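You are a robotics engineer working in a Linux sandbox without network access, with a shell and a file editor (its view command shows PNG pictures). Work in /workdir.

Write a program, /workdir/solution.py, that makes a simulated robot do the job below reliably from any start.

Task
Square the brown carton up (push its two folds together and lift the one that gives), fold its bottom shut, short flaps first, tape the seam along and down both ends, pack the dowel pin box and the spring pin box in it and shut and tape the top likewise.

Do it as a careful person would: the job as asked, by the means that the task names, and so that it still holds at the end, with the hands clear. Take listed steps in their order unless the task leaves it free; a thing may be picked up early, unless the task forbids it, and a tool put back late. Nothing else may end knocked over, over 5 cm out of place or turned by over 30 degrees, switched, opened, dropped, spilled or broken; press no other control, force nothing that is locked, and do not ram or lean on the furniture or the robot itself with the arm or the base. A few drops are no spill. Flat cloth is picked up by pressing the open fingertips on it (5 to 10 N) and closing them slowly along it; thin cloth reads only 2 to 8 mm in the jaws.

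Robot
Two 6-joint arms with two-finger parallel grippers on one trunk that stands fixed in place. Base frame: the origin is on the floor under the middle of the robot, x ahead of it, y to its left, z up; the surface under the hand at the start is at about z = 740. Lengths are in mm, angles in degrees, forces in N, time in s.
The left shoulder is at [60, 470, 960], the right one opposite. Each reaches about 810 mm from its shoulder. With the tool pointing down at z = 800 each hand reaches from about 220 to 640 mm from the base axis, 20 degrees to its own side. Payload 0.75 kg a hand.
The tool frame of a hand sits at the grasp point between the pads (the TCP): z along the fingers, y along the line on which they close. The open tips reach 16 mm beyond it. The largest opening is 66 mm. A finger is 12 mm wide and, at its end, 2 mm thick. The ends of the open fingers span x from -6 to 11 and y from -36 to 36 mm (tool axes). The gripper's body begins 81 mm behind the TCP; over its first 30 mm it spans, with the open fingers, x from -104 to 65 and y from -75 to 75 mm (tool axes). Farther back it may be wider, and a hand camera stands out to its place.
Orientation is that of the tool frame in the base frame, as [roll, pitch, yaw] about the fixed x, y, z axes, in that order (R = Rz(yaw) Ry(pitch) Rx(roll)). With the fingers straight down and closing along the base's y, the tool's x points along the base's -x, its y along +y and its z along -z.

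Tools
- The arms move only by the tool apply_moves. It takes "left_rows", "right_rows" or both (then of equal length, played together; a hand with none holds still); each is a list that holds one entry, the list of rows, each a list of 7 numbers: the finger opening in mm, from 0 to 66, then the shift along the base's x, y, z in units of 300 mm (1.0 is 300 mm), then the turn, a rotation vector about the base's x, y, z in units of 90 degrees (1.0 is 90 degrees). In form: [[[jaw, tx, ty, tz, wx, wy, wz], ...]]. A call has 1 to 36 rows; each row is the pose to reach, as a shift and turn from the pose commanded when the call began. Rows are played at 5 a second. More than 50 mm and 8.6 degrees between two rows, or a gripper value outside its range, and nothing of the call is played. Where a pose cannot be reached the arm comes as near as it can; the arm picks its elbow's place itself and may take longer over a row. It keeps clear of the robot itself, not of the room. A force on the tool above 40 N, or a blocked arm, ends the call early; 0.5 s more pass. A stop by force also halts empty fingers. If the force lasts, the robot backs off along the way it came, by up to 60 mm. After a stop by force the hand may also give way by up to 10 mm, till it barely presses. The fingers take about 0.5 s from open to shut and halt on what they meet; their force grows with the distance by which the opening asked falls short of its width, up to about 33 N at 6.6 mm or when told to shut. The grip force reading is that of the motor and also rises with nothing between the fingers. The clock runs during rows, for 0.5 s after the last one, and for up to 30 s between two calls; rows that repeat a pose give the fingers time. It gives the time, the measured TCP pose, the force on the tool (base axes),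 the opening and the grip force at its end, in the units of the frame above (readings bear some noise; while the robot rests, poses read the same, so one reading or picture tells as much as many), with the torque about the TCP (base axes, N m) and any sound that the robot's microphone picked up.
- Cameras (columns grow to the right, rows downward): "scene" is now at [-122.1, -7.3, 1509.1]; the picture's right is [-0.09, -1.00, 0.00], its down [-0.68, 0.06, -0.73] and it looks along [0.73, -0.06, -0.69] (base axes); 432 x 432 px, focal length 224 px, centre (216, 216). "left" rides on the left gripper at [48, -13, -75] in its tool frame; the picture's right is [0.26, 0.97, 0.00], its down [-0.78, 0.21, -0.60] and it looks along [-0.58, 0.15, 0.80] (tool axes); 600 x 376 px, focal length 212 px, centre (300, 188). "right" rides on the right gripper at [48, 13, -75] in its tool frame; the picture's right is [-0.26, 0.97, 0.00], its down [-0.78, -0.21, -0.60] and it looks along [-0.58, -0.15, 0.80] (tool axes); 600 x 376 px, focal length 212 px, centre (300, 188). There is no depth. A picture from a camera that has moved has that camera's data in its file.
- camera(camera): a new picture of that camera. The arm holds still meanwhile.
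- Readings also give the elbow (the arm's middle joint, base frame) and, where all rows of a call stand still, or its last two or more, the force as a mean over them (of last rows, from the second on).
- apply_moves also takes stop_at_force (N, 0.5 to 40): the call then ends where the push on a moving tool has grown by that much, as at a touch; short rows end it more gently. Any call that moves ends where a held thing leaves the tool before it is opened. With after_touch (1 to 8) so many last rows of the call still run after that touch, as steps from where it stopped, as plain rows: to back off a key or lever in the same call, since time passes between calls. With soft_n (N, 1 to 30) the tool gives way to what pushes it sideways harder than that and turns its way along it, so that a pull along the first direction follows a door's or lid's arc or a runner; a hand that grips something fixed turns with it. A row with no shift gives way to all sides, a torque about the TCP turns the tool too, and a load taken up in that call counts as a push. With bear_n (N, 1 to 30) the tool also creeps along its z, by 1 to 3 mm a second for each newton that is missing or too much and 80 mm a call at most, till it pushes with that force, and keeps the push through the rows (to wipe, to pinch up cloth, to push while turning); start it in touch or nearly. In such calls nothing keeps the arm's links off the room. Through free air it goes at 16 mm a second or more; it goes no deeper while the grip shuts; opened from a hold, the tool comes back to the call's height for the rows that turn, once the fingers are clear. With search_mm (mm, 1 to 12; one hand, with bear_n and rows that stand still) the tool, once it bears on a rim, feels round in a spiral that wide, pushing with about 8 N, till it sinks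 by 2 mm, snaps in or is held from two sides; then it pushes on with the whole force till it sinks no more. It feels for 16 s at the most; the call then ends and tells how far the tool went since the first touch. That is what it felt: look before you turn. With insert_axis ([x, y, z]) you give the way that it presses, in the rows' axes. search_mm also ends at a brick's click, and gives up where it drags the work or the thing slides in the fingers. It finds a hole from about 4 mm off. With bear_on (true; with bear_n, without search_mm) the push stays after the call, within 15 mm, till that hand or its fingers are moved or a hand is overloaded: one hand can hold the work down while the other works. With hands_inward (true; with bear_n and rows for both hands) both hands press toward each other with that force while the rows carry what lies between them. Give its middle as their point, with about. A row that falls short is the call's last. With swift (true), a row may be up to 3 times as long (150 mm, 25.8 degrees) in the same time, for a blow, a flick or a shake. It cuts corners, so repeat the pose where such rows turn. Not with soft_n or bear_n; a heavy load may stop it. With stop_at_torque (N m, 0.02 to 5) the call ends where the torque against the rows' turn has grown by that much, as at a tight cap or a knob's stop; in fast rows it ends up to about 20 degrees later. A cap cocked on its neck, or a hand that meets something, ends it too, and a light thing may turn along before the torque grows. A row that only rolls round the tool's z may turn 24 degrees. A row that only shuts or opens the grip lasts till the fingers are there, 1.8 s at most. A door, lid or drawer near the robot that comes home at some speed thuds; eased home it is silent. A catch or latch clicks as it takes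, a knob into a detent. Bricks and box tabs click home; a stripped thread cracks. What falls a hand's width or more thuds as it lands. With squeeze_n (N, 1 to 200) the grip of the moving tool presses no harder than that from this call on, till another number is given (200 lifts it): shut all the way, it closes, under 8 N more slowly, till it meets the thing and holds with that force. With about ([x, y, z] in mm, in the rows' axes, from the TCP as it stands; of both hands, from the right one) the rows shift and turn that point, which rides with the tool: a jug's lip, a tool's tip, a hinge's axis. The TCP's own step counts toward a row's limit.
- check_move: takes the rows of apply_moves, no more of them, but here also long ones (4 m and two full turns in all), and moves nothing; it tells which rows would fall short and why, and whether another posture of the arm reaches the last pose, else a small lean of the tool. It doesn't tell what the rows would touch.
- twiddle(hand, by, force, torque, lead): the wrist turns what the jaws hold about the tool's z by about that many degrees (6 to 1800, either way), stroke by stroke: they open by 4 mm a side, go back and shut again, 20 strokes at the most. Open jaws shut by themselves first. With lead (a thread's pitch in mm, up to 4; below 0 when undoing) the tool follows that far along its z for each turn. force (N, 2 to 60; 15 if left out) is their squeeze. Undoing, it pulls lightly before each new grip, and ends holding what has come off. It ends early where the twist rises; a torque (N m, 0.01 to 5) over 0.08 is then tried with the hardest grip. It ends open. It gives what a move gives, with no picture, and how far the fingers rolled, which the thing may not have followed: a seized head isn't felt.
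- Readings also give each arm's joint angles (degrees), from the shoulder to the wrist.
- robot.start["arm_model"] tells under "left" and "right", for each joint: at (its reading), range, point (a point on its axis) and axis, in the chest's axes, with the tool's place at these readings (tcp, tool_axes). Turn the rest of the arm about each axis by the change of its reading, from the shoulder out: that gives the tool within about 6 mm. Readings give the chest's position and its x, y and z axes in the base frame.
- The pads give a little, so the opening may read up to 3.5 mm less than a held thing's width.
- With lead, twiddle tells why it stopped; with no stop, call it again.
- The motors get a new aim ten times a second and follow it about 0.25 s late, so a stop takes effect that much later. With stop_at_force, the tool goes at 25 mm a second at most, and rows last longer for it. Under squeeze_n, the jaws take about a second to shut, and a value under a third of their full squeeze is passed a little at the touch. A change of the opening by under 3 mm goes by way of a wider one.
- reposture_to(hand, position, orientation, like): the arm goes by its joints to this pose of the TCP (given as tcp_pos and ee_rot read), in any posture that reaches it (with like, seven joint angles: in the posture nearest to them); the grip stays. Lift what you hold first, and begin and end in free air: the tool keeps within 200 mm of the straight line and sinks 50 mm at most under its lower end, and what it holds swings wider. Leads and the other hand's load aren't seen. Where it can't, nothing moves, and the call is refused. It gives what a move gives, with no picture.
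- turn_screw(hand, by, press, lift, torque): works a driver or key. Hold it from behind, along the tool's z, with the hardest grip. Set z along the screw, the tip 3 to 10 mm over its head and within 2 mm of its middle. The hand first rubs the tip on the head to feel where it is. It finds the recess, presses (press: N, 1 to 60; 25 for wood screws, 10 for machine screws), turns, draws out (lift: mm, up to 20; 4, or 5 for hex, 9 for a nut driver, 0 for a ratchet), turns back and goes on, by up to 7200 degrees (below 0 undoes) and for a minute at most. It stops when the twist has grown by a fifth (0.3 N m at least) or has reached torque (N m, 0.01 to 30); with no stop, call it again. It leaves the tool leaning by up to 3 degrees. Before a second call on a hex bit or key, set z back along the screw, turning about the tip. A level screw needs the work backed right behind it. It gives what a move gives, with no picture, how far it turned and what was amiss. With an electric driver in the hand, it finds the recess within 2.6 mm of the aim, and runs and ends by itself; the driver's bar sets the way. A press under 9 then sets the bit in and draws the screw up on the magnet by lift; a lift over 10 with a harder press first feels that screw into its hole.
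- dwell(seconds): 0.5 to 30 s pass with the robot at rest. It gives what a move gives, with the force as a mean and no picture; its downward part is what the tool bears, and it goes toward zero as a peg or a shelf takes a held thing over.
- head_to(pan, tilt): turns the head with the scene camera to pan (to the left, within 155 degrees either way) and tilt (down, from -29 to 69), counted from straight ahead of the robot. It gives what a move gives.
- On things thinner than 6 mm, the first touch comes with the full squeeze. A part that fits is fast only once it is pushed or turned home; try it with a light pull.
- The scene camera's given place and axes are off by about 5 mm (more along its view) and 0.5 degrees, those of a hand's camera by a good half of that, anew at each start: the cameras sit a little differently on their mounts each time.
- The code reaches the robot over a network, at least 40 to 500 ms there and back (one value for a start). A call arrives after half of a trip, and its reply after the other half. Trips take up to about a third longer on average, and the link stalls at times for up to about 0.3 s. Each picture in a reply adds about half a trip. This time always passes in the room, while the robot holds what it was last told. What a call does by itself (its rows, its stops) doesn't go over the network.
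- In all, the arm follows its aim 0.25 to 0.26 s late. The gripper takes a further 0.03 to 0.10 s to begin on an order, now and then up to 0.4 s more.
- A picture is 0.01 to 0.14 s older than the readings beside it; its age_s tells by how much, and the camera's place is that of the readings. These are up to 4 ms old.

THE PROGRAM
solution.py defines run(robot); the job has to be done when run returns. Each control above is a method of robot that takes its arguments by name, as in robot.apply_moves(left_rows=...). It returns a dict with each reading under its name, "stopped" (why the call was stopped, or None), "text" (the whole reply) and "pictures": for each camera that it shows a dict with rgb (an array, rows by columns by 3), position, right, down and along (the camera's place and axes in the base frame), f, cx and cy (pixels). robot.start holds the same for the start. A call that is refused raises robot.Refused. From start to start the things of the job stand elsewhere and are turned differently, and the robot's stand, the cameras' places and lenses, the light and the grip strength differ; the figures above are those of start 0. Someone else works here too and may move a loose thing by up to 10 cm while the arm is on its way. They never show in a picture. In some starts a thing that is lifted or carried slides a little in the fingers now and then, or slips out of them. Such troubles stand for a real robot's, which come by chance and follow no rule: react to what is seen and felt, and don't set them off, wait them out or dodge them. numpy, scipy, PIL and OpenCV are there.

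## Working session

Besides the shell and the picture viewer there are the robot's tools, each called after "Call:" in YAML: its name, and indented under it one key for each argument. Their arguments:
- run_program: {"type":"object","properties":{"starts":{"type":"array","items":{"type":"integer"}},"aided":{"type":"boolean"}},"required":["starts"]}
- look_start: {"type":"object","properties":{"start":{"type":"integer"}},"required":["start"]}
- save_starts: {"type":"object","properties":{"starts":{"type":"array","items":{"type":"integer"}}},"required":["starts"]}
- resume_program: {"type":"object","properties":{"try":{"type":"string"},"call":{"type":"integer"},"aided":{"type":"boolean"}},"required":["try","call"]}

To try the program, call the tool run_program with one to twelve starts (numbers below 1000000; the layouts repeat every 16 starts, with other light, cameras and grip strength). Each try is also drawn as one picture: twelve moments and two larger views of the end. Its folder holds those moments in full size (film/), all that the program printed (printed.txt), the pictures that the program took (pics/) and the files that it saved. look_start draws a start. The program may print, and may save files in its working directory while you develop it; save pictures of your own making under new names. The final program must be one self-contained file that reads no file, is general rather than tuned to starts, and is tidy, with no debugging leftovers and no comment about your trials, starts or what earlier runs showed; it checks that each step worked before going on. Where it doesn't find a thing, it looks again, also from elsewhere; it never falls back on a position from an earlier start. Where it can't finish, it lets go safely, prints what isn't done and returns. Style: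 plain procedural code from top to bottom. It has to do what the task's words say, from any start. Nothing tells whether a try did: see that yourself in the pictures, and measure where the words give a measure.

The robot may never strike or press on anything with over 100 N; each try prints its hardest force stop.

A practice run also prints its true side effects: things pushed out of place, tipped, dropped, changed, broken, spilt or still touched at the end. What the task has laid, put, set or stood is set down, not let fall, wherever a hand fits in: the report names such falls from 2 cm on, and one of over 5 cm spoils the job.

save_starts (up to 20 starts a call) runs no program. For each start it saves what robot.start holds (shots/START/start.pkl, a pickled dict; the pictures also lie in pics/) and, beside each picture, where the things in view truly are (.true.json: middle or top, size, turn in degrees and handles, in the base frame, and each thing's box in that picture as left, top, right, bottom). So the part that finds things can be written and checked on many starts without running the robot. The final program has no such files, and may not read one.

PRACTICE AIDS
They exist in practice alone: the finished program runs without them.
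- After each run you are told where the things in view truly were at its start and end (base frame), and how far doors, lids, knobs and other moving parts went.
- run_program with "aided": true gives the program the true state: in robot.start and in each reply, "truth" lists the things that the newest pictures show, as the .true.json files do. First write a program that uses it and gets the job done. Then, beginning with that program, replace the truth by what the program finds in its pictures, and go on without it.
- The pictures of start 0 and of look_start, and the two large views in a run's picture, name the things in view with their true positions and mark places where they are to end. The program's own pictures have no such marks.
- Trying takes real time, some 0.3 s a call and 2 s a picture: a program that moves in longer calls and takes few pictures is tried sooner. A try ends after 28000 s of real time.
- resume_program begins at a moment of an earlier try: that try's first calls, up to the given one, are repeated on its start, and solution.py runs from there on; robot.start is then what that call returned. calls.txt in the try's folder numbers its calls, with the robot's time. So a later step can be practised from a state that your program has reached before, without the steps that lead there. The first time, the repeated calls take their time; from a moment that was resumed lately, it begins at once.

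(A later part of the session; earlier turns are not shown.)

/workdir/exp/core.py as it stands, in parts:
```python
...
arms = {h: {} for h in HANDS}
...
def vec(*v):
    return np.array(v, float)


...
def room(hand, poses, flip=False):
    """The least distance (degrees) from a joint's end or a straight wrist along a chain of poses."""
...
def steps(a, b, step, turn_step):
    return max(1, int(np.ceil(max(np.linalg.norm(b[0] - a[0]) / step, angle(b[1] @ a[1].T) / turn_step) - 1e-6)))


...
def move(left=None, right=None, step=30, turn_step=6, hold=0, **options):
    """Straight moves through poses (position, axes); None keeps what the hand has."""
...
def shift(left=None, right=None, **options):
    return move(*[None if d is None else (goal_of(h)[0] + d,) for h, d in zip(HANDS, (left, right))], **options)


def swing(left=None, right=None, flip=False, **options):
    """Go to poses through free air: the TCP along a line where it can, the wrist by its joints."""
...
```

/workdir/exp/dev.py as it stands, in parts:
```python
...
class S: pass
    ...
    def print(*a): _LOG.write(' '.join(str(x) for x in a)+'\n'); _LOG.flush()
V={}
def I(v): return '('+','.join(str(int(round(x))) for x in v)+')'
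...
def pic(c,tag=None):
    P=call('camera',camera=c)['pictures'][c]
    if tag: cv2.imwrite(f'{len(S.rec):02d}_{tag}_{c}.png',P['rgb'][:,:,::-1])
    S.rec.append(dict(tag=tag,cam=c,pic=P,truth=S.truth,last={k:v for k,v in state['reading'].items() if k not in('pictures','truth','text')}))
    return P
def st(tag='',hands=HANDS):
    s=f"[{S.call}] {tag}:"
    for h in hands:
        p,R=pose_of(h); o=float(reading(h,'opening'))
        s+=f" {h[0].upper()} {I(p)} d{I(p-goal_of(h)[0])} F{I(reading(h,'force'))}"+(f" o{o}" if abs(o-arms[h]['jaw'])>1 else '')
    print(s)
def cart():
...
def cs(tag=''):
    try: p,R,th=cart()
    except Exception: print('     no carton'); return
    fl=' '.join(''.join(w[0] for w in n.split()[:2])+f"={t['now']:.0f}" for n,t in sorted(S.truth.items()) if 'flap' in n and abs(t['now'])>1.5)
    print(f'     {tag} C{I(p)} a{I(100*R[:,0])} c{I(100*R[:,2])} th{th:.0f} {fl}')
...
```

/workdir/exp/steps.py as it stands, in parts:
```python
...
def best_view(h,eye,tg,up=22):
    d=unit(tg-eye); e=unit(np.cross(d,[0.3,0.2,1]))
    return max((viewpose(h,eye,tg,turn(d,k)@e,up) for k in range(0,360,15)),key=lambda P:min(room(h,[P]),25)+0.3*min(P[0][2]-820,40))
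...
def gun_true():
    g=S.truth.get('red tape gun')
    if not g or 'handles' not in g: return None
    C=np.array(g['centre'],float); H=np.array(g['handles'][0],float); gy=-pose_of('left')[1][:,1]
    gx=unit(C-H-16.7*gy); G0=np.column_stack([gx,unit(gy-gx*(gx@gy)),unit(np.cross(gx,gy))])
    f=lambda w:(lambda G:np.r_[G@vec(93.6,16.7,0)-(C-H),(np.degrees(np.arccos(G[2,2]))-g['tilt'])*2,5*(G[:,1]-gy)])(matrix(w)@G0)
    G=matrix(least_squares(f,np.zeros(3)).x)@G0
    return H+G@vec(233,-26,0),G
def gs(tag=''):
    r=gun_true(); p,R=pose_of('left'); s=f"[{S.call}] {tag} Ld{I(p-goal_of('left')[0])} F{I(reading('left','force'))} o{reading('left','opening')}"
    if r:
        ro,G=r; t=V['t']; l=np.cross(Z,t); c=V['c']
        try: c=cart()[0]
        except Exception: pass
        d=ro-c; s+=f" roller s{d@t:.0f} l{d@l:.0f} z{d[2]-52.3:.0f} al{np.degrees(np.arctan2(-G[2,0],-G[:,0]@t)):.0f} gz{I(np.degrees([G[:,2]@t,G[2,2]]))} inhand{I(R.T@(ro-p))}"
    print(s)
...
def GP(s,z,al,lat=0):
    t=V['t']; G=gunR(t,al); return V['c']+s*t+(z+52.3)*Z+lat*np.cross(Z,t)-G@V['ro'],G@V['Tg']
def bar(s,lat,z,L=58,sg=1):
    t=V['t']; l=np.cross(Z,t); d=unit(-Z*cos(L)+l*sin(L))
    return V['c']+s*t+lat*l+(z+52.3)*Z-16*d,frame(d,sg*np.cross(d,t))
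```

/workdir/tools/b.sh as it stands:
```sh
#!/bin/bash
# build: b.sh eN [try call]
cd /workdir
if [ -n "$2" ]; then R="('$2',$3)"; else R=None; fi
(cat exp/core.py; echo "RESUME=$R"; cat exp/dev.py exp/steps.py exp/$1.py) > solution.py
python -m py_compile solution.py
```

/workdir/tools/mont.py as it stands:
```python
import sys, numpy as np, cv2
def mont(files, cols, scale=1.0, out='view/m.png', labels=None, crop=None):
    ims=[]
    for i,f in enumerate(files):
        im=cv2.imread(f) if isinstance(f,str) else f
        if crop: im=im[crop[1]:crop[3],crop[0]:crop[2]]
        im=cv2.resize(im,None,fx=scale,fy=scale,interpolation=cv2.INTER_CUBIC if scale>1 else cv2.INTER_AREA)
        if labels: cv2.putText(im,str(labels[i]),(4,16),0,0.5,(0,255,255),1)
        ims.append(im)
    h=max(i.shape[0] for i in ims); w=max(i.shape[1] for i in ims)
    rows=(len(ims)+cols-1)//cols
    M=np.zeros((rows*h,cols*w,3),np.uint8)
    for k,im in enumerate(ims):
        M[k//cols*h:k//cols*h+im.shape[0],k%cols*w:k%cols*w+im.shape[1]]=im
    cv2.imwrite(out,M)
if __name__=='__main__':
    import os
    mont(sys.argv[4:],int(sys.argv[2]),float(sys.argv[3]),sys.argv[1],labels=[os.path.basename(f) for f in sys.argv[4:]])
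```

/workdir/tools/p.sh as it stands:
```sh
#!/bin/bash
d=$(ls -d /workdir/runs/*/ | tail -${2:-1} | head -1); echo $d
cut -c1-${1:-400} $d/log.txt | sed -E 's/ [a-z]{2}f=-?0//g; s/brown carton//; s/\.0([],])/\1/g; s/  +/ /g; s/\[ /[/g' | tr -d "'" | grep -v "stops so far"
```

View /workdir/view/a.png

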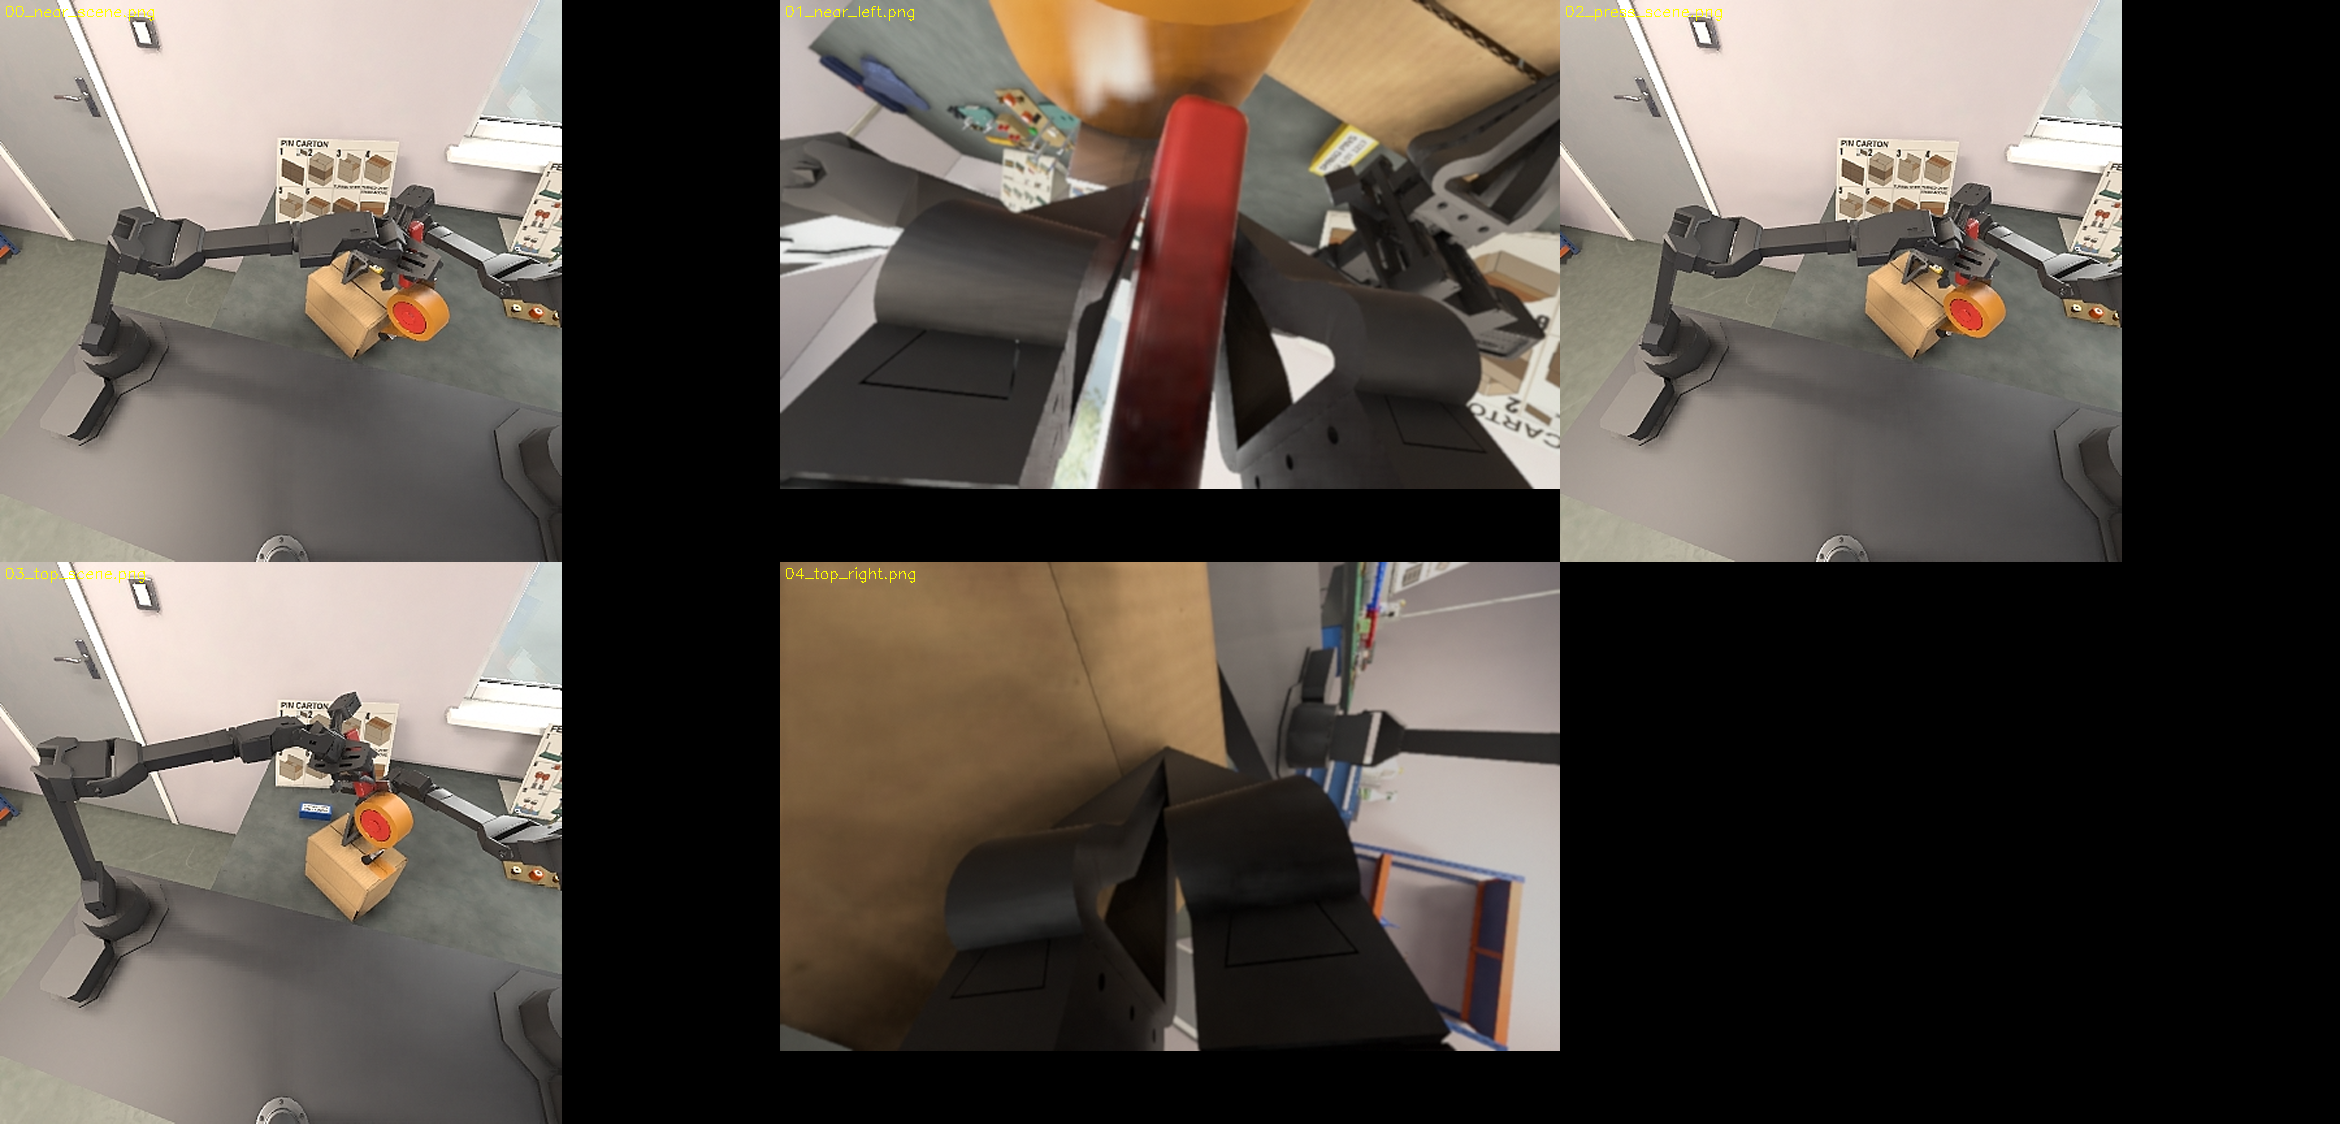

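```bash
cd /workdir; ls runs/036_start0/film; python - <<'E'
import cv2,numpy as np,glob
a=cv2.imread('runs/036_start0/03_top_scene.png')[150:290,210:350]; a=cv2.resize(a,None,fx=5,fy=5,interpolation=cv2.INTER_CUBIC)
f=sorted(glob.glob('runs/036_start0/film/*'))[-1]; b=cv2.imread(f); print(f,b.shape); b=cv2.resize(b,None,fx=700/b.shape[0],fy=700/b.shape[0])
cv2.imwrite('view/a.png',np.hstack([a,b]))
E
```

```text
00_207s.png
01_207s.png
02_218s.png
03_218s.png
04_228s.png
05_228s.png
06_232s.png
07_232s.png
08_243s.png
09_243s.png
10_243s.png
11_243s.png
runs/036_start0/film/11_243s.png (400, 640, 3)
```

View /workdir/view/a.png

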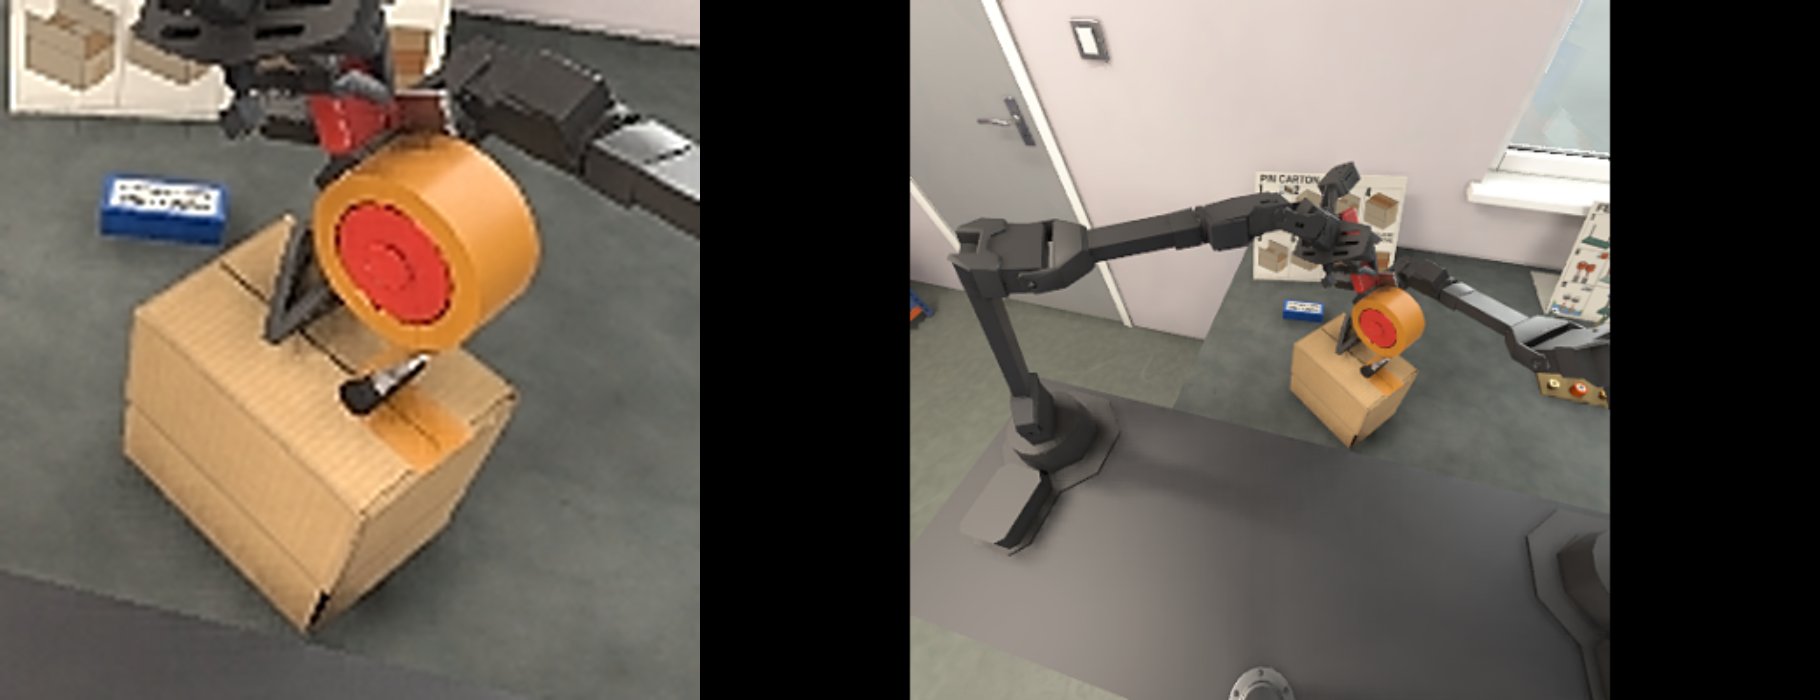

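```bash
cd /workdir
sed -i 's/C-H-16.7\*gy/C-H-20*gy/; s/vec(93.6,16.7,0)/vec(93,20,0)/; s/H+G@vec(233,-26,0),G/H+G@vec(236,-26,0),G/' exp/steps.py
cat > exp/e18.py <<'E'
def main():
    pic('scene'); gs('start'); sg=V['sg']
    move(GP(-40,6,60),step=6); gs(); 
    V['ro']=V['ro']+vec(3,-8,0)
    move(None,[bar(35,5,12,58,sg),bar(35,-50,15,50,sg),bar(10,-52,-5,45,sg)],step=8); st('side',['right']); cs()
    for s,z,al in ((0,6,58),(40,6,54),(80,6,50),(104,6,46),(114,0,45),(114,-15,45),(112,-35,45),(112,-50,45)):
        move(GP(s,z,al),step=6); gs(f'{s},{z}'); cs()
    pic('scene','far'); pic('left','far')
    for s,z,al in ((112,-50,55),(112,-50,65),(112,-50,75),(112,-52,85)):
        move(GP(s,z,al),step=6,turn_step=2); gs(f'{s},{z},{al}'); cs()
    pic('scene','cut'); pic('left','cut')
    move(GP(140,-45,75),step=6); gs(); cs(); move(GP(170,0,65),step=6); gs(); cs()
    pic('scene','off'); pic('left','off')
E
tools/b.sh e18 runs/036_start0 165
```

```text
(no output)
```

Call:
resume_program:
  try: "runs/036_start0"
  call: 165
  aided: true

```text
start 0: the program ran to its end; ended at 279 s after 23 calls; force stops 0; side effects: pin carton back bottom is still touched; tape gun is still touched; picture: runs/037_start0/film.png
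truly, at the start (base frame, mm): dowel pin box middle [597.0, 88.0, 757.0], turned 96.0 degrees; brown carton inside top [357.0, -32.0, 813.0], turned -101.0 degrees; spring pin box middle [580.0, -133.0, 757.0], turned 153.0 degrees; brown carton back wall middle [374.0, -177.0, 751.0], turned to 178.0 degrees (shut 90.0, open 0.0); brown carton back top flap middle [459.0, -194.0, 751.0], turned to 0.0 degrees (shut 90.0, open 0.0); brown carton back bottom flap middle [289.0, -161.0, 751.0], turned to 0.0 degrees (shut 90.0, open 0.0); red tape gun middle [415.0, 239.0, 769.0], turned 2.0 degrees; brown carton left bottom flap middle [326.0, 5.0, 748.0], turned to 0.0 degrees (shut 90.0, open 0.0); brown carton left wall middle [407.0, -10.0, 748.0], turned to 2.0 degrees (shut 90.0, open 0.0); brown carton front bottom flap middle [316.0, -24.0, 742.0], turned to 0.0 degrees (shut 90.0, open 0.0); brown carton front top flap middle [486.0, -56.0, 742.0], turned to 0.0 degrees (shut 90.0, open 0.0); brown carton left top flap middle [487.0, -26.0, 748.0], turned to 0.0 degrees (shut 90.0, open 0.0)
truly, at the end (base frame, mm): brown carton middle [287.0, -14.0, 861.0], turned -129.0 degrees; dowel pin box middle [597.0, 88.0, 757.0], turned 96.0 degrees; brown carton inside top [342.0, -60.0, 906.0], turned -129.0 degrees; spring pin box middle [586.0, -135.0, 757.0], turned 154.0 degrees; brown carton back bottom flap middle [369.0, -85.0, 912.0], turned to 89.4 degrees (shut 90.0, open 0.0); brown carton back wall middle [396.0, -107.0, 861.0], turned to 90.9 degrees (shut 90.0, open 0.0); red tape gun middle [473.0, 110.0, 1067.0], turned -123.0 degrees; brown carton front bottom flap middle [314.0, -37.0, 912.0], turned to 90.1 degrees (shut 90.0, open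 0.0); brown carton right bottom flap middle [300.0, -112.0, 908.0], turned to 89.7 degrees (shut 90.0, open 0.0); brown carton right wall middle [277.0, -139.0, 861.0], turned to 89.1 degrees (shut 90.0, open 0.0); brown carton back top flap middle [396.0, -107.0, 775.0], turned to 0.9 degrees (shut 90.0, open 0.0); brown carton right top flap middle [277.0, -139.0, 779.0], turned to 0.2 degrees (shut 90.0, open 0.0); brown carton front top flap middle [287.0, -14.0, 775.0], turned to -0.1 degrees (shut 90.0, open 0.0); carton leaflet middle [843.0, 77.0, 873.0], turned -79.0 degrees
truly, parts that move: brown carton back wall turns from 90 (shut) to 0 (open) degrees: 178 at the start, 90.8 to 178 on the way, 90.9 at the end; brown carton back top flap turns from 90 (shut) to 0 (open) degrees: 0 at the start, 0 to 0.9 on the way, 0.9 at the end; brown carton back bottom flap turns from 90 (shut) to 0 (open) degrees: 0 at the start, 0 to 89.6 on the way, 89.4 at the end; brown carton left bottom flap turns from 90 (shut) to 0 (open) degrees: 0 at the start, 0 to 0 on the way, 0 at the end; brown carton left wall turns from 90 (shut) to 0 (open) degrees: 2 at the start, 2 to 2 on the way, 2 at the end; brown carton front bottom flap turns from 90 (shut) to 0 (open) degrees: 0 at the start, 0 to 90.3 on the way, 90.1 at the end; brown carton front top flap turns from 90 (shut) to 0 (open) degrees: 0 at the start, -1.3 to 0 on the way, -0.1 at the end; brown carton left top flap turns from 90 (shut) to 0 (open) degrees: 0 at the start, 0 to 0 on the way, 0 at the end
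```

```bash
cd /workdir; tools/p.sh; python tools/mont.py view/a.png 2 1.3 $(ls -d runs/*/ | tail -1)0*.png
```

```text
/workdir/runs/037_start0/
[166] start Ld(-14,-22,1) F(2,-24,4) o21.9 roller s-45 l-3 z16 al58 gz(-1,-2) inhand(136,15,135)
[167] Ld(-4,-13,0) F(-12,9,-6) o21.9 roller s-48 l-2 z16 al58 gz(-2,-1) inhand(138,15,134)
[168] side: R (396,-79,932) d(-3,1,12) F(18,12,4)
 C(342,-59,861) a(63,77,0) c(0,0,-100) th89 bb=89 fb=90 rb=90
 note [heard: rip]
[169] 0,6 Ld(7,-6,-6) F(10,-13,0) o21.9 roller s22 l-6 z12 al60 gz(-3,-1) inhand(135,24,134)
 C(342,-59,861) a(63,77,0) c(0,0,-100) th89 bb=90 fb=90 rb=90
[170] 40,6 Ld(9,-3,-5) F(11,-10,1) o21.9 roller s67 l-8 z13 al55 gz(-4,-1) inhand(133,24,134)
 C(342,-59,861) a(63,77,0) c(0,0,-100) th89 bb=90 fb=90 rb=90
 note [heard: snap]
[171] 80,6 Ld(11,1,-11) F(-1,-1,-1) o21.9 roller s119 l-7 z2 al54 gz(-6,0) inhand(131,29,135)
 C(342,-59,861) a(63,77,0) c(0,0,-100) th89 bb=90 fb=90 rb=90
[172] 104,6 Ld(11,1,-16) F(-6,2,-3) o21.9 roller s147 l-7 z-6 al50 gz(-5,0) inhand(130,30,135)
 C(342,-60,861) a(63,77,0) c(0,0,-100) th89 bb=90 fb=90 rb=90
[173] 114,0 Ld(10,1,-14) F(1,-1,0) o21.9 roller s157 l-7 z-11 al49 gz(-5,0) inhand(130,31,135)
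 C(342,-60,861) a(63,77,0) c(0,0,-100) th89 bb=90 fb=90 rb=90
[174] 114,-15 Ld(10,2,-13) F(1,0,1) o21.9 roller s158 l-5 z-25 al49 gz(-5,0) inhand(131,31,134)
 C(342,-60,861) a(63,77,0) c(0,0,-100) th89 bb=90 fb=90 rb=90
[175] 112,-35 Ld(8,4,-13) F(2,-1,1) o21.9 roller s156 l-1 z-46 al49 gz(-6,1) inhand(131,32,134)
 C(342,-60,861) a(63,77,0) c(0,0,-100) th89 bb=90 fb=90 rb=90
[176] 112,-50 Ld(7,4,-12) F(2,0,2) o21.9 roller s158 l-1 z-61 al50 gz(-6,1) inhand(130,33,135)
 C(342,-60,861) a(64,77,0) c(0,0,-100) th89 bb=90 fb=90 rb=90
[179] 112,-50,55 Ld(11,0,-15) F(2,0,-10) o21.9 roller s152 l-5 z-57 al59 gz(-5,0) inhand(132,30,134)
 C(342,-60,861) a(64,77,0) c(0,0,-100) th89 bb=90 fb=90 rb=90
[180] 112,-50,65 Ld(7,-3,-12) F(3,-1,-11) o21.9 roller s142 l-3 z-50 al68 gz(-5,-1) inhand(133,29,134)
 C(342,-60,861) a(64,77,0) c(0,0,-100) th89 bb=90 fb=90 rb=90
[181] 112,-50,75 Ld(5,-6,-7) F(-11,11,-9) o21.9 roller s131 l-3 z-42 al77 gz(0,-2) inhand(135,24,135)
 C(342,-60,861) a(64,77,0) c(0,0,-100) th89 bb=90 fb=90 rb=90
[182] 112,-52,85 Ld(8,-4,1) F(-6,14,-4) o22.0 roller s138 l-4 z-35 al89 gz(1,-2) inhand(138,27,132)
 C(342,-60,861) a(64,77,0) c(0,0,-100) th89 bb=90 fb=90 rb=90
[185] Ld(7,-8,-12) F(10,-11,-2) o21.9 roller s167 l1 z-42 al79 gz(-3,0) inhand(137,32,130)
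 C(341,-61,861) a(64,77,0) c(0,0,-100) th89 bb=90 fb=90 rb=90
[186] Ld(10,-2,-8) F(-14,7,-11) o21.9 roller s208 l-4 z3 al70 gz(-3,-1) inhand(134,33,132)
 C(341,-61,861) a(64,77,0) c(0,0,-100) th89 bb=89 fb=90 rb=90
```

View /workdir/view/a.png

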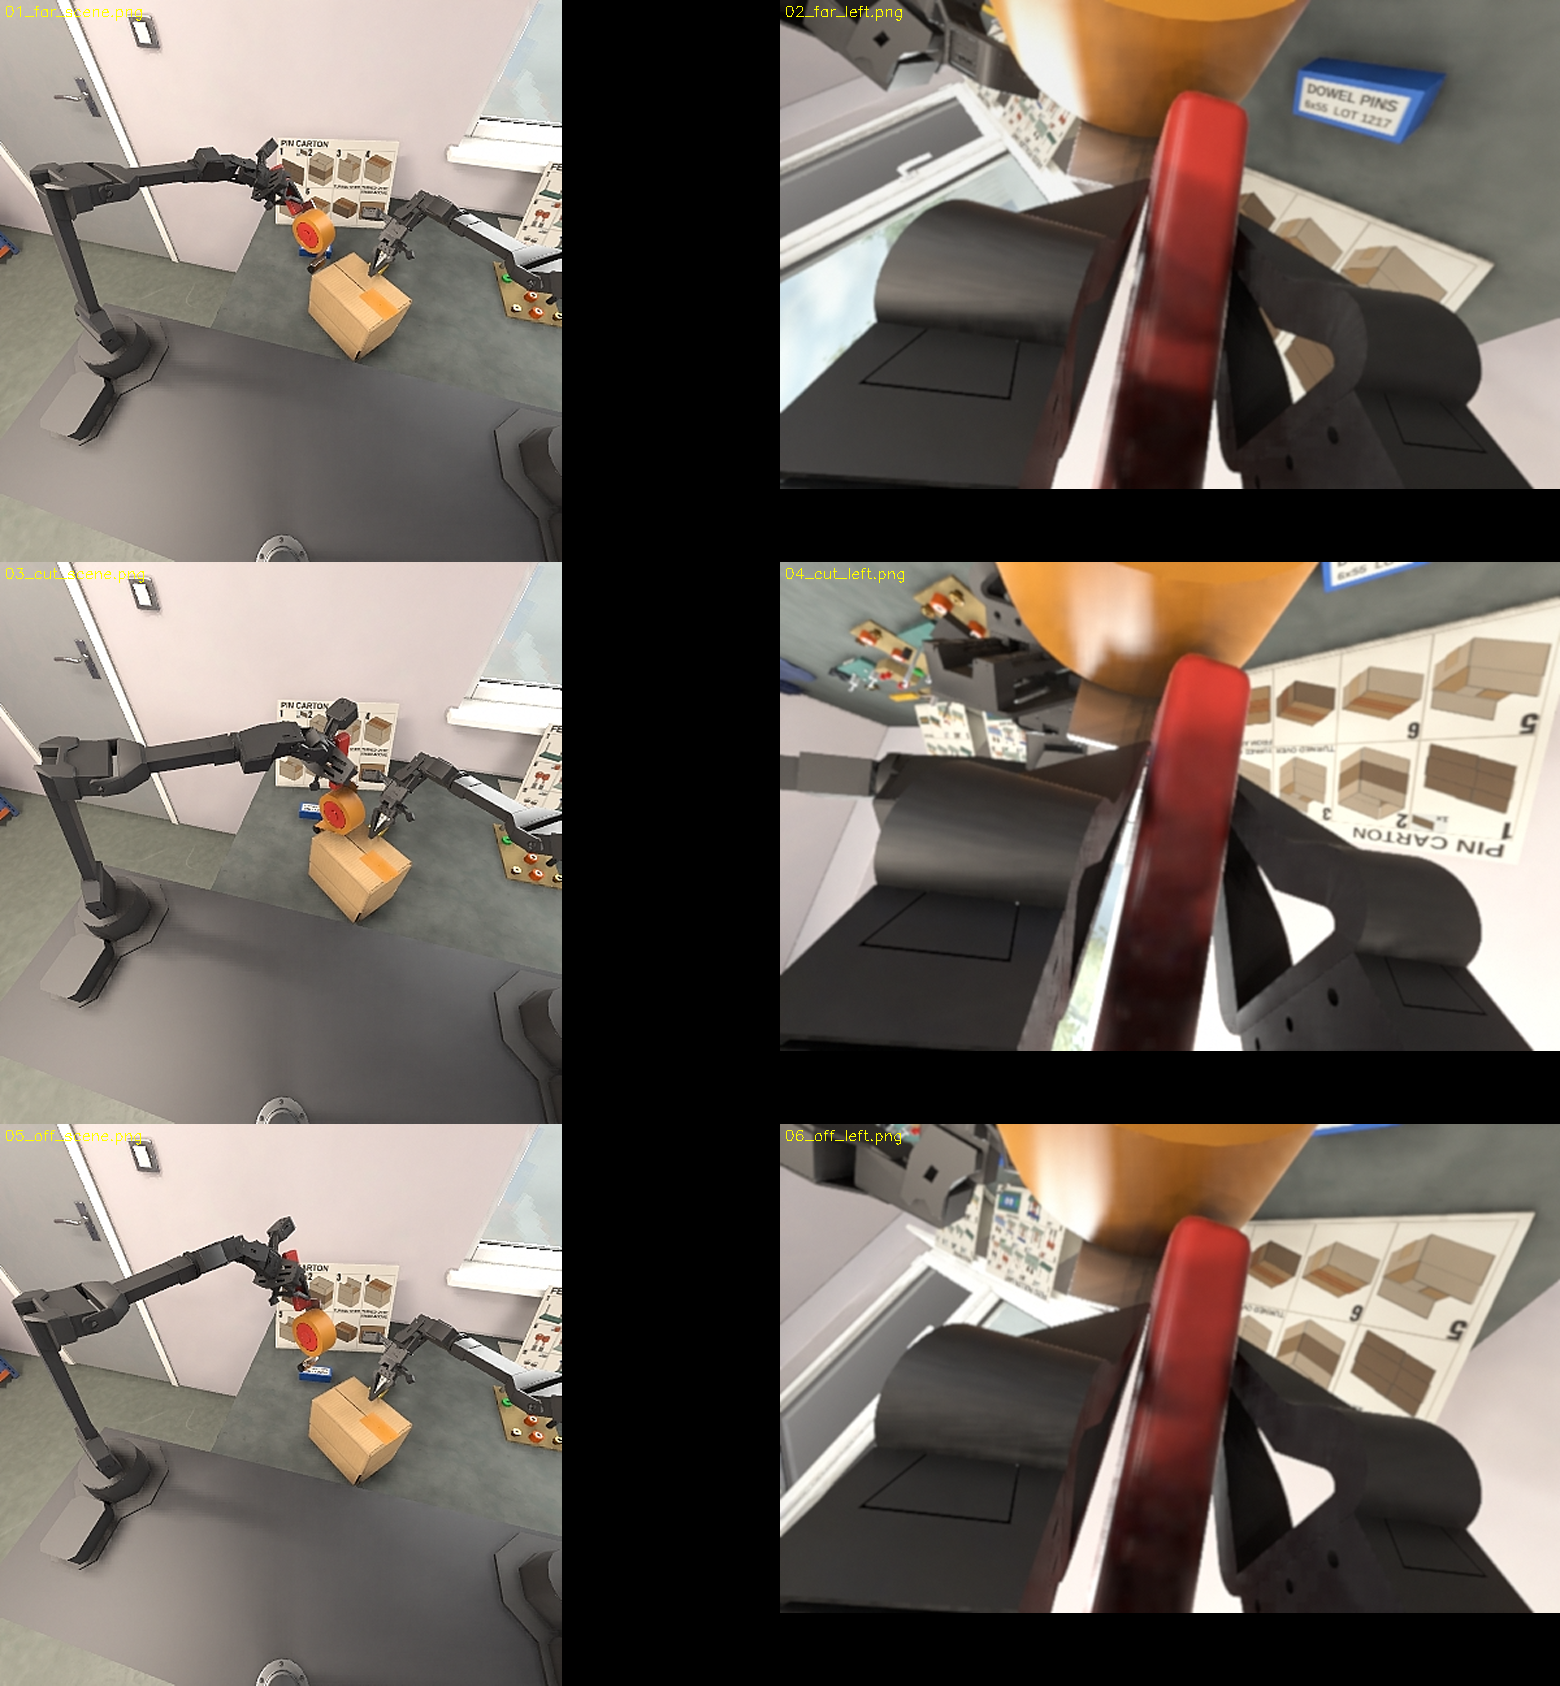

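```bash
cd /workdir; cat > exp/e18.py <<'E'
def main():
    for s,z,al in ((-30,4,59),(-15,4,58),(0,4,58),(15,4,56),(30,4,55),(45,4,54),(60,4,52),(70,4,50),(80,4,50)):
        move(GP(s,z,al),step=4); gs(f'{s},{z}'); pic('scene','s')
E
tools/b.sh e18 runs/037_start0 168
cat > tools/zoom.py <<'E'
import sys,cv2,numpy as np,glob
# zoom.py run x0 y0 w h scale cols [pattern]
d=sys.argv[1] if sys.argv[1]!='-' else sorted(glob.glob('/workdir/runs/*/'))[-1]
x,y,w,h,s,c=[int(a) for a in sys.argv[2:8]]
F=sorted(glob.glob(d+'/'+(sys.argv[8] if len(sys.argv)>8 else '[0-9]*_scene.png'))); I=[]
for f in F:
    a=cv2.resize(cv2.imread(f)[y:y+h,x:x+w],None,fx=s,fy=s,interpolation=cv2.INTER_CUBIC); cv2.putText(a,f.split('/')[-1][:-4],(2,14),0,.5,(0,255,255)); I.append(a)
I+=[I[0]*0]*(-len(I)%c)
cv2.imwrite('/workdir/view/a.png',np.vstack([np.hstack(I[i:i+c]) for i in range(0,len(I),c)]))
E
```

```text
(no output)
```

Call:
resume_program:
  try: "runs/037_start0"
  call: 168
  aided: true

```text
start 0: the program ran to its end; ended at 265 s after 18 calls; force stops 0; side effects: pin carton back bottom is still touched; tape gun is still touched; picture: runs/038_start0/film.png
truly, at the start (base frame, mm): dowel pin box middle [597.0, 88.0, 757.0], turned 96.0 degrees; brown carton inside top [357.0, -32.0, 813.0], turned -101.0 degrees; spring pin box middle [580.0, -133.0, 757.0], turned 153.0 degrees; brown carton back wall middle [374.0, -177.0, 751.0], turned to 178.0 degrees (shut 90.0, open 0.0); brown carton back top flap middle [459.0, -194.0, 751.0], turned to 0.0 degrees (shut 90.0, open 0.0); brown carton back bottom flap middle [289.0, -161.0, 751.0], turned to 0.0 degrees (shut 90.0, open 0.0); red tape gun middle [415.0, 239.0, 769.0], turned 2.0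 degrees; brown carton left bottom flap middle [326.0, 5.0, 748.0], turned to 0.0 degrees (shut 90.0, open 0.0); brown carton left wall middle [407.0, -10.0, 748.0], turned to 2.0 degrees (shut 90.0, open 0.0); brown carton front bottom flap middle [316.0, -24.0, 742.0], turned to 0.0 degrees (shut 90.0, open 0.0); brown carton front top flap middle [486.0, -56.0, 742.0], turned to 0.0 degrees (shut 90.0, open 0.0); brown carton left top flap middle [487.0, -26.0, 748.0], turned to 0.0 degrees (shut 90.0, open 0.0)
truly, at the end (base frame, mm): brown carton middle [287.0, -13.0, 861.0], turned -129.0 degrees; dowel pin box middle [597.0, 88.0, 757.0], turned 96.0 degrees; brown carton inside top [342.0, -59.0, 906.0], turned -129.0 degrees; spring pin box middle [586.0, -135.0, 757.0], turned 154.0 degrees; brown carton back bottom flap middle [369.0, -83.0, 913.0], turned to 89.0 degrees (shut 90.0, open 0.0); brown carton back wall middle [397.0, -106.0, 861.0], turned to 90.9 degrees (shut 90.0, open 0.0); brown carton left bottom flap middle [384.0, -8.0, 908.0], turned to 89.8 degrees (shut 90.0, open 0.0); red tape gun middle [444.0, 71.0, 1056.0], turned -122.0 degrees; brown carton front bottom flap middle [315.0, -36.0, 912.0], turned to 90.2 degrees (shut 90.0, open 0.0); brown carton right bottom flap middle [300.0, -111.0, 908.0], turned to 89.8 degrees (shut 90.0, open 0.0); brown carton left wall middle [407.0, 19.0, 861.0], turned to 89.1 degrees (shut 90.0, open 0.0); brown carton right wall middle [277.0, -138.0, 861.0], turned to 89.1 degrees (shut 90.0, open 0.0); brown carton back top flap middle [396.0, -106.0, 775.0], turned to 0.9 degrees (shut 90.0, open 0.0); brown carton right top flap middle [277.0, -138.0, 779.0], turned to 0.2 degrees (shut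 90.0, open 0.0); brown carton front top flap middle [287.0, -13.0, 775.0], turned to -0.1 degrees (shut 90.0, open 0.0); carton leaflet middle [843.0, 77.0, 873.0], turned -79.0 degrees
truly, parts that move: brown carton back wall turns from 90 (shut) to 0 (open) degrees: 178 at the start, 90.9 to 178 on the way, 90.9 at the end; brown carton back top flap turns from 90 (shut) to 0 (open) degrees: 0 at the start, 0 to 0.9 on the way, 0.9 at the end; brown carton back bottom flap turns from 90 (shut) to 0 (open) degrees: 0 at the start, 0 to 89 on the way, 89 at the end; brown carton left bottom flap turns from 90 (shut) to 0 (open) degrees: 0 at the start, 0 to 90 on the way, 89.8 at the end; brown carton left wall turns from 90 (shut) to 0 (open) degrees: 2 at the start, 2 to 89.1 on the way, 89.1 at the end; brown carton front bottom flap turns from 90 (shut) to 0 (open) degrees: 0 at the start, 0 to 90.3 on the way, 90.2 at the end; brown carton front top flap turns from 90 (shut) to 0 (open) degrees: 0 at the start, -1.3 to 0 on the way, -0.1 at the end; brown carton left top flap turns from 90 (shut) to 0 (open) degrees: 0 at the start, 0 to 0 on the way, 0 at the end
```

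```bash
cd /workdir; tools/p.sh; python tools/zoom.py - 225 160 100 100 4 5
```

```text
/workdir/runs/038_start0/
[169] -30,4 Ld(7,-9,-4) F(9,-14,3) o21.8 roller s-16 l-9 z14 al59 gz(-2,-2) inhand(135,19,136)
[171] -15,4 Ld(7,-7,-4) F(10,-14,3) o21.8 roller s1 l-7 z14 al58 gz(-4,-1) inhand(135,20,134)
[173] 0,4 Ld(6,-7,-4) F(10,-13,2) o21.8 roller s17 l-9 z14 al59 gz(-3,-2) inhand(133,21,136)
[175] 15,4 Ld(8,-6,-3) F(11,-12,3) o21.8 roller s35 l-8 z13 al57 gz(-4,-1) inhand(134,23,134)
 note [heard: snap, rip]
[177] 30,4 Ld(6,-5,-3) F(11,-11,4) o21.8 roller s50 l-7 z14 al55 gz(-4,-1) inhand(134,22,135)
[179] 45,4 Ld(8,-4,-3) F(11,-10,2) o21.8 roller s69 l-10 z13 al55 gz(-6,-1) inhand(132,24,136)
 note [heard: rip]
[181] 60,4 Ld(8,-2,-2) F(8,-8,3) o21.8 roller s87 l-10 z14 al53 gz(-6,-1) inhand(132,24,135)
 note [heard: rip]
[183] 70,4 Ld(10,0,-2) F(0,0,4) o21.8 roller s102 l-11 z12 al52 gz(-6,-1) inhand(132,25,135)
[185] 80,4 Ld(10,0,-11) F(-12,6,-9) o21.8 roller s116 l-5 z0 al53 gz(-4,0) inhand(132,28,134)
```

View /workdir/view/a.png

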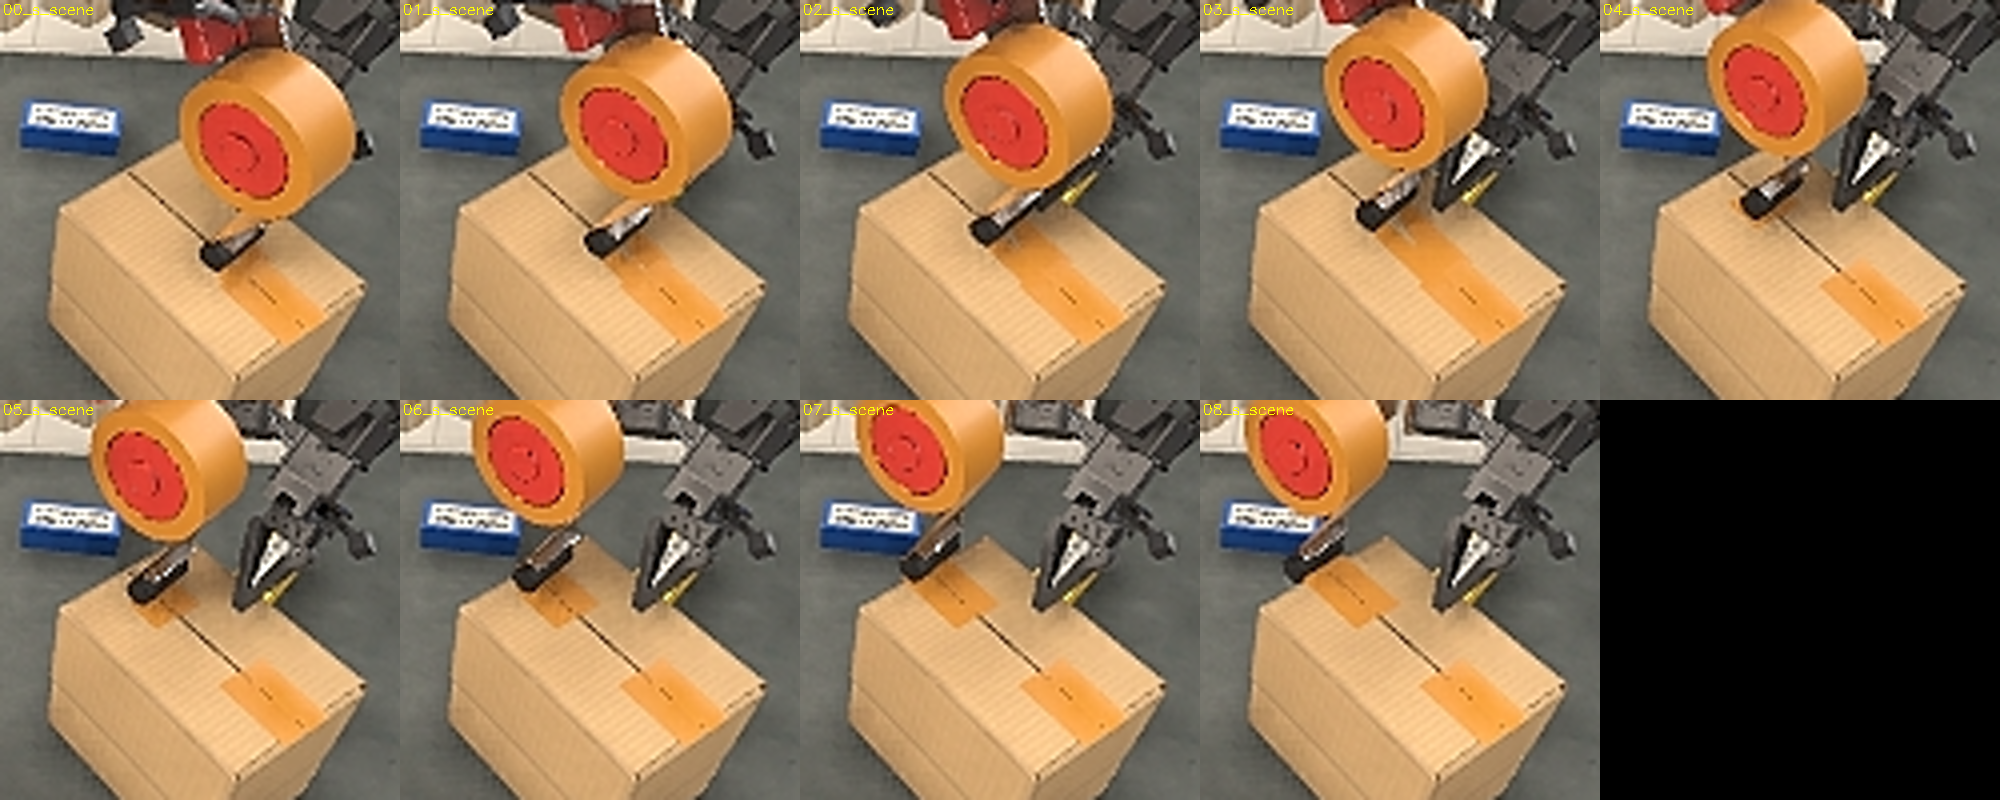

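```bash
cd /workdir
cat > exp/e18.py <<'E'
def look(tag):
    pic('scene',tag)
def main():
    for s,z,al in ((74,-2,44),(70,-8,40),(68,-16,36),(68,-26,32),(68,-36,30)):
        move(GP(s,z,al,6),step=3,turn_step=2); gs(f'{s},{z},{al}'); cs()
    for s,z,al in ((70,-38,40),(72,-38,50),(76,-40,60),(82,-42,70),(90,-42,78)):
        move(GP(s,z,al,6),step=3,turn_step=2); gs(f'{s},{z},{al}')
    for s,z,al in ((110,-42,75),(130,-30,70),(150,0,60),(170,60,55)):
        move(GP(s,z,al,6),step=5,turn_step=2); gs(f'{s},{z},{al}'); look('off')
    c=cart()[0]; t=V['t']; l=np.cross(Z,t)
    move(GP(120,120,55,150))
    shift(None,60*Z-40*l); arms['right']['jaw']=66
    P=best_view('right',c+190*t-120*l+110*Z,c+100*t+25*Z); print(room('right',[P]))
    swing(None,P); pic('right','end'); pic('scene','end')
E
tools/b.sh e18 runs/038_start0 184
```

```text
(no output)
```

Call:
resume_program:
  try: "runs/038_start0"
  call: 184
  aided: true

```text
start 0: the program ran to its end; ended at 303 s after 20 calls; force stops 0; side effects: tape gun is still touched; picture: runs/039_start0/film.png
truly, at the start (base frame, mm): dowel pin box middle [597.0, 88.0, 757.0], turned 96.0 degrees; brown carton inside top [357.0, -32.0, 813.0], turned -101.0 degrees; spring pin box middle [580.0, -133.0, 757.0], turned 153.0 degrees; brown carton back wall middle [374.0, -177.0, 751.0], turned to 178.0 degrees (shut 90.0, open 0.0); brown carton back top flap middle [459.0, -194.0, 751.0], turned to 0.0 degrees (shut 90.0, open 0.0); brown carton back bottom flap middle [289.0, -161.0, 751.0], turned to 0.0 degrees (shut 90.0, open 0.0); red tape gun middle [415.0, 239.0, 769.0], turned 2.0 degrees; brown carton left bottom flap middle [326.0, 5.0, 748.0], turned to 0.0 degrees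 (shut 90.0, open 0.0); brown carton left wall middle [407.0, -10.0, 748.0], turned to 2.0 degrees (shut 90.0, open 0.0); brown carton front bottom flap middle [316.0, -24.0, 742.0], turned to 0.0 degrees (shut 90.0, open 0.0); brown carton front top flap middle [486.0, -56.0, 742.0], turned to 0.0 degrees (shut 90.0, open 0.0); brown carton left top flap middle [487.0, -26.0, 748.0], turned to 0.0 degrees (shut 90.0, open 0.0)
truly, at the end (base frame, mm): brown carton middle [279.0, -25.0, 861.0], turned -125.0 degrees; dowel pin box middle [597.0, 88.0, 757.0], turned 96.0 degrees; brown carton inside top [338.0, -66.0, 906.0], turned -125.0 degrees; spring pin box middle [586.0, -135.0, 757.0], turned 154.0 degrees; red tape gun middle [342.0, 176.0, 1183.0], turned -122.0 degrees; brown carton back bottom flap middle [367.0, -88.0, 913.0], turned to 88.7 degrees (shut 90.0, open 0.0); brown carton back wall middle [396.0, -108.0, 861.0], turned to 90.9 degrees (shut 90.0, open 0.0); brown carton left bottom flap middle [375.0, -12.0, 908.0], turned to 89.7 degrees (shut 90.0, open 0.0); brown carton right bottom flap middle [300.0, -121.0, 908.0], turned to 89.7 degrees (shut 90.0, open 0.0); brown carton front bottom flap middle [308.0, -45.0, 912.0], turned to 89.9 degrees (shut 90.0, open 0.0); brown carton left wall middle [395.0, 17.0, 861.0], turned to 89.1 degrees (shut 90.0, open 0.0); brown carton right wall middle [280.0, -151.0, 861.0], turned to 89.1 degrees (shut 90.0, open 0.0); brown carton back top flap middle [396.0, -108.0, 775.0], turned to 0.5 degrees (shut 90.0, open 0.0); brown carton right top flap middle [280.0, -150.0, 779.0], turned to 0.2 degrees (shut 90.0, open 0.0); brown carton front top flap middle [279.0, -25.0, 775.0], turned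 to -0.1 degrees (shut 90.0, open 0.0)
truly, parts that move: brown carton back wall turns from 90 (shut) to 0 (open) degrees: 178 at the start, 90.9 to 178 on the way, 90.9 at the end; brown carton back top flap turns from 90 (shut) to 0 (open) degrees: 0 at the start, 0 to 0.5 on the way, 0.5 at the end; brown carton back bottom flap turns from 90 (shut) to 0 (open) degrees: 0 at the start, 0 to 89 on the way, 88.7 at the end; brown carton left bottom flap turns from 90 (shut) to 0 (open) degrees: 0 at the start, 0 to 90 on the way, 89.7 at the end; brown carton left wall turns from 90 (shut) to 0 (open) degrees: 2 at the start, 2 to 89.1 on the way, 89.1 at the end; brown carton front bottom flap turns from 90 (shut) to 0 (open) degrees: 0 at the start, 0 to 90.3 on the way, 89.9 at the end; brown carton front top flap turns from 90 (shut) to 0 (open) degrees: 0 at the start, -1.3 to 0 on the way, -0.1 at the end; brown carton left top flap turns from 90 (shut) to 0 (open) degrees: 0 at the start, 0 to 0 on the way, 0 at the end
```

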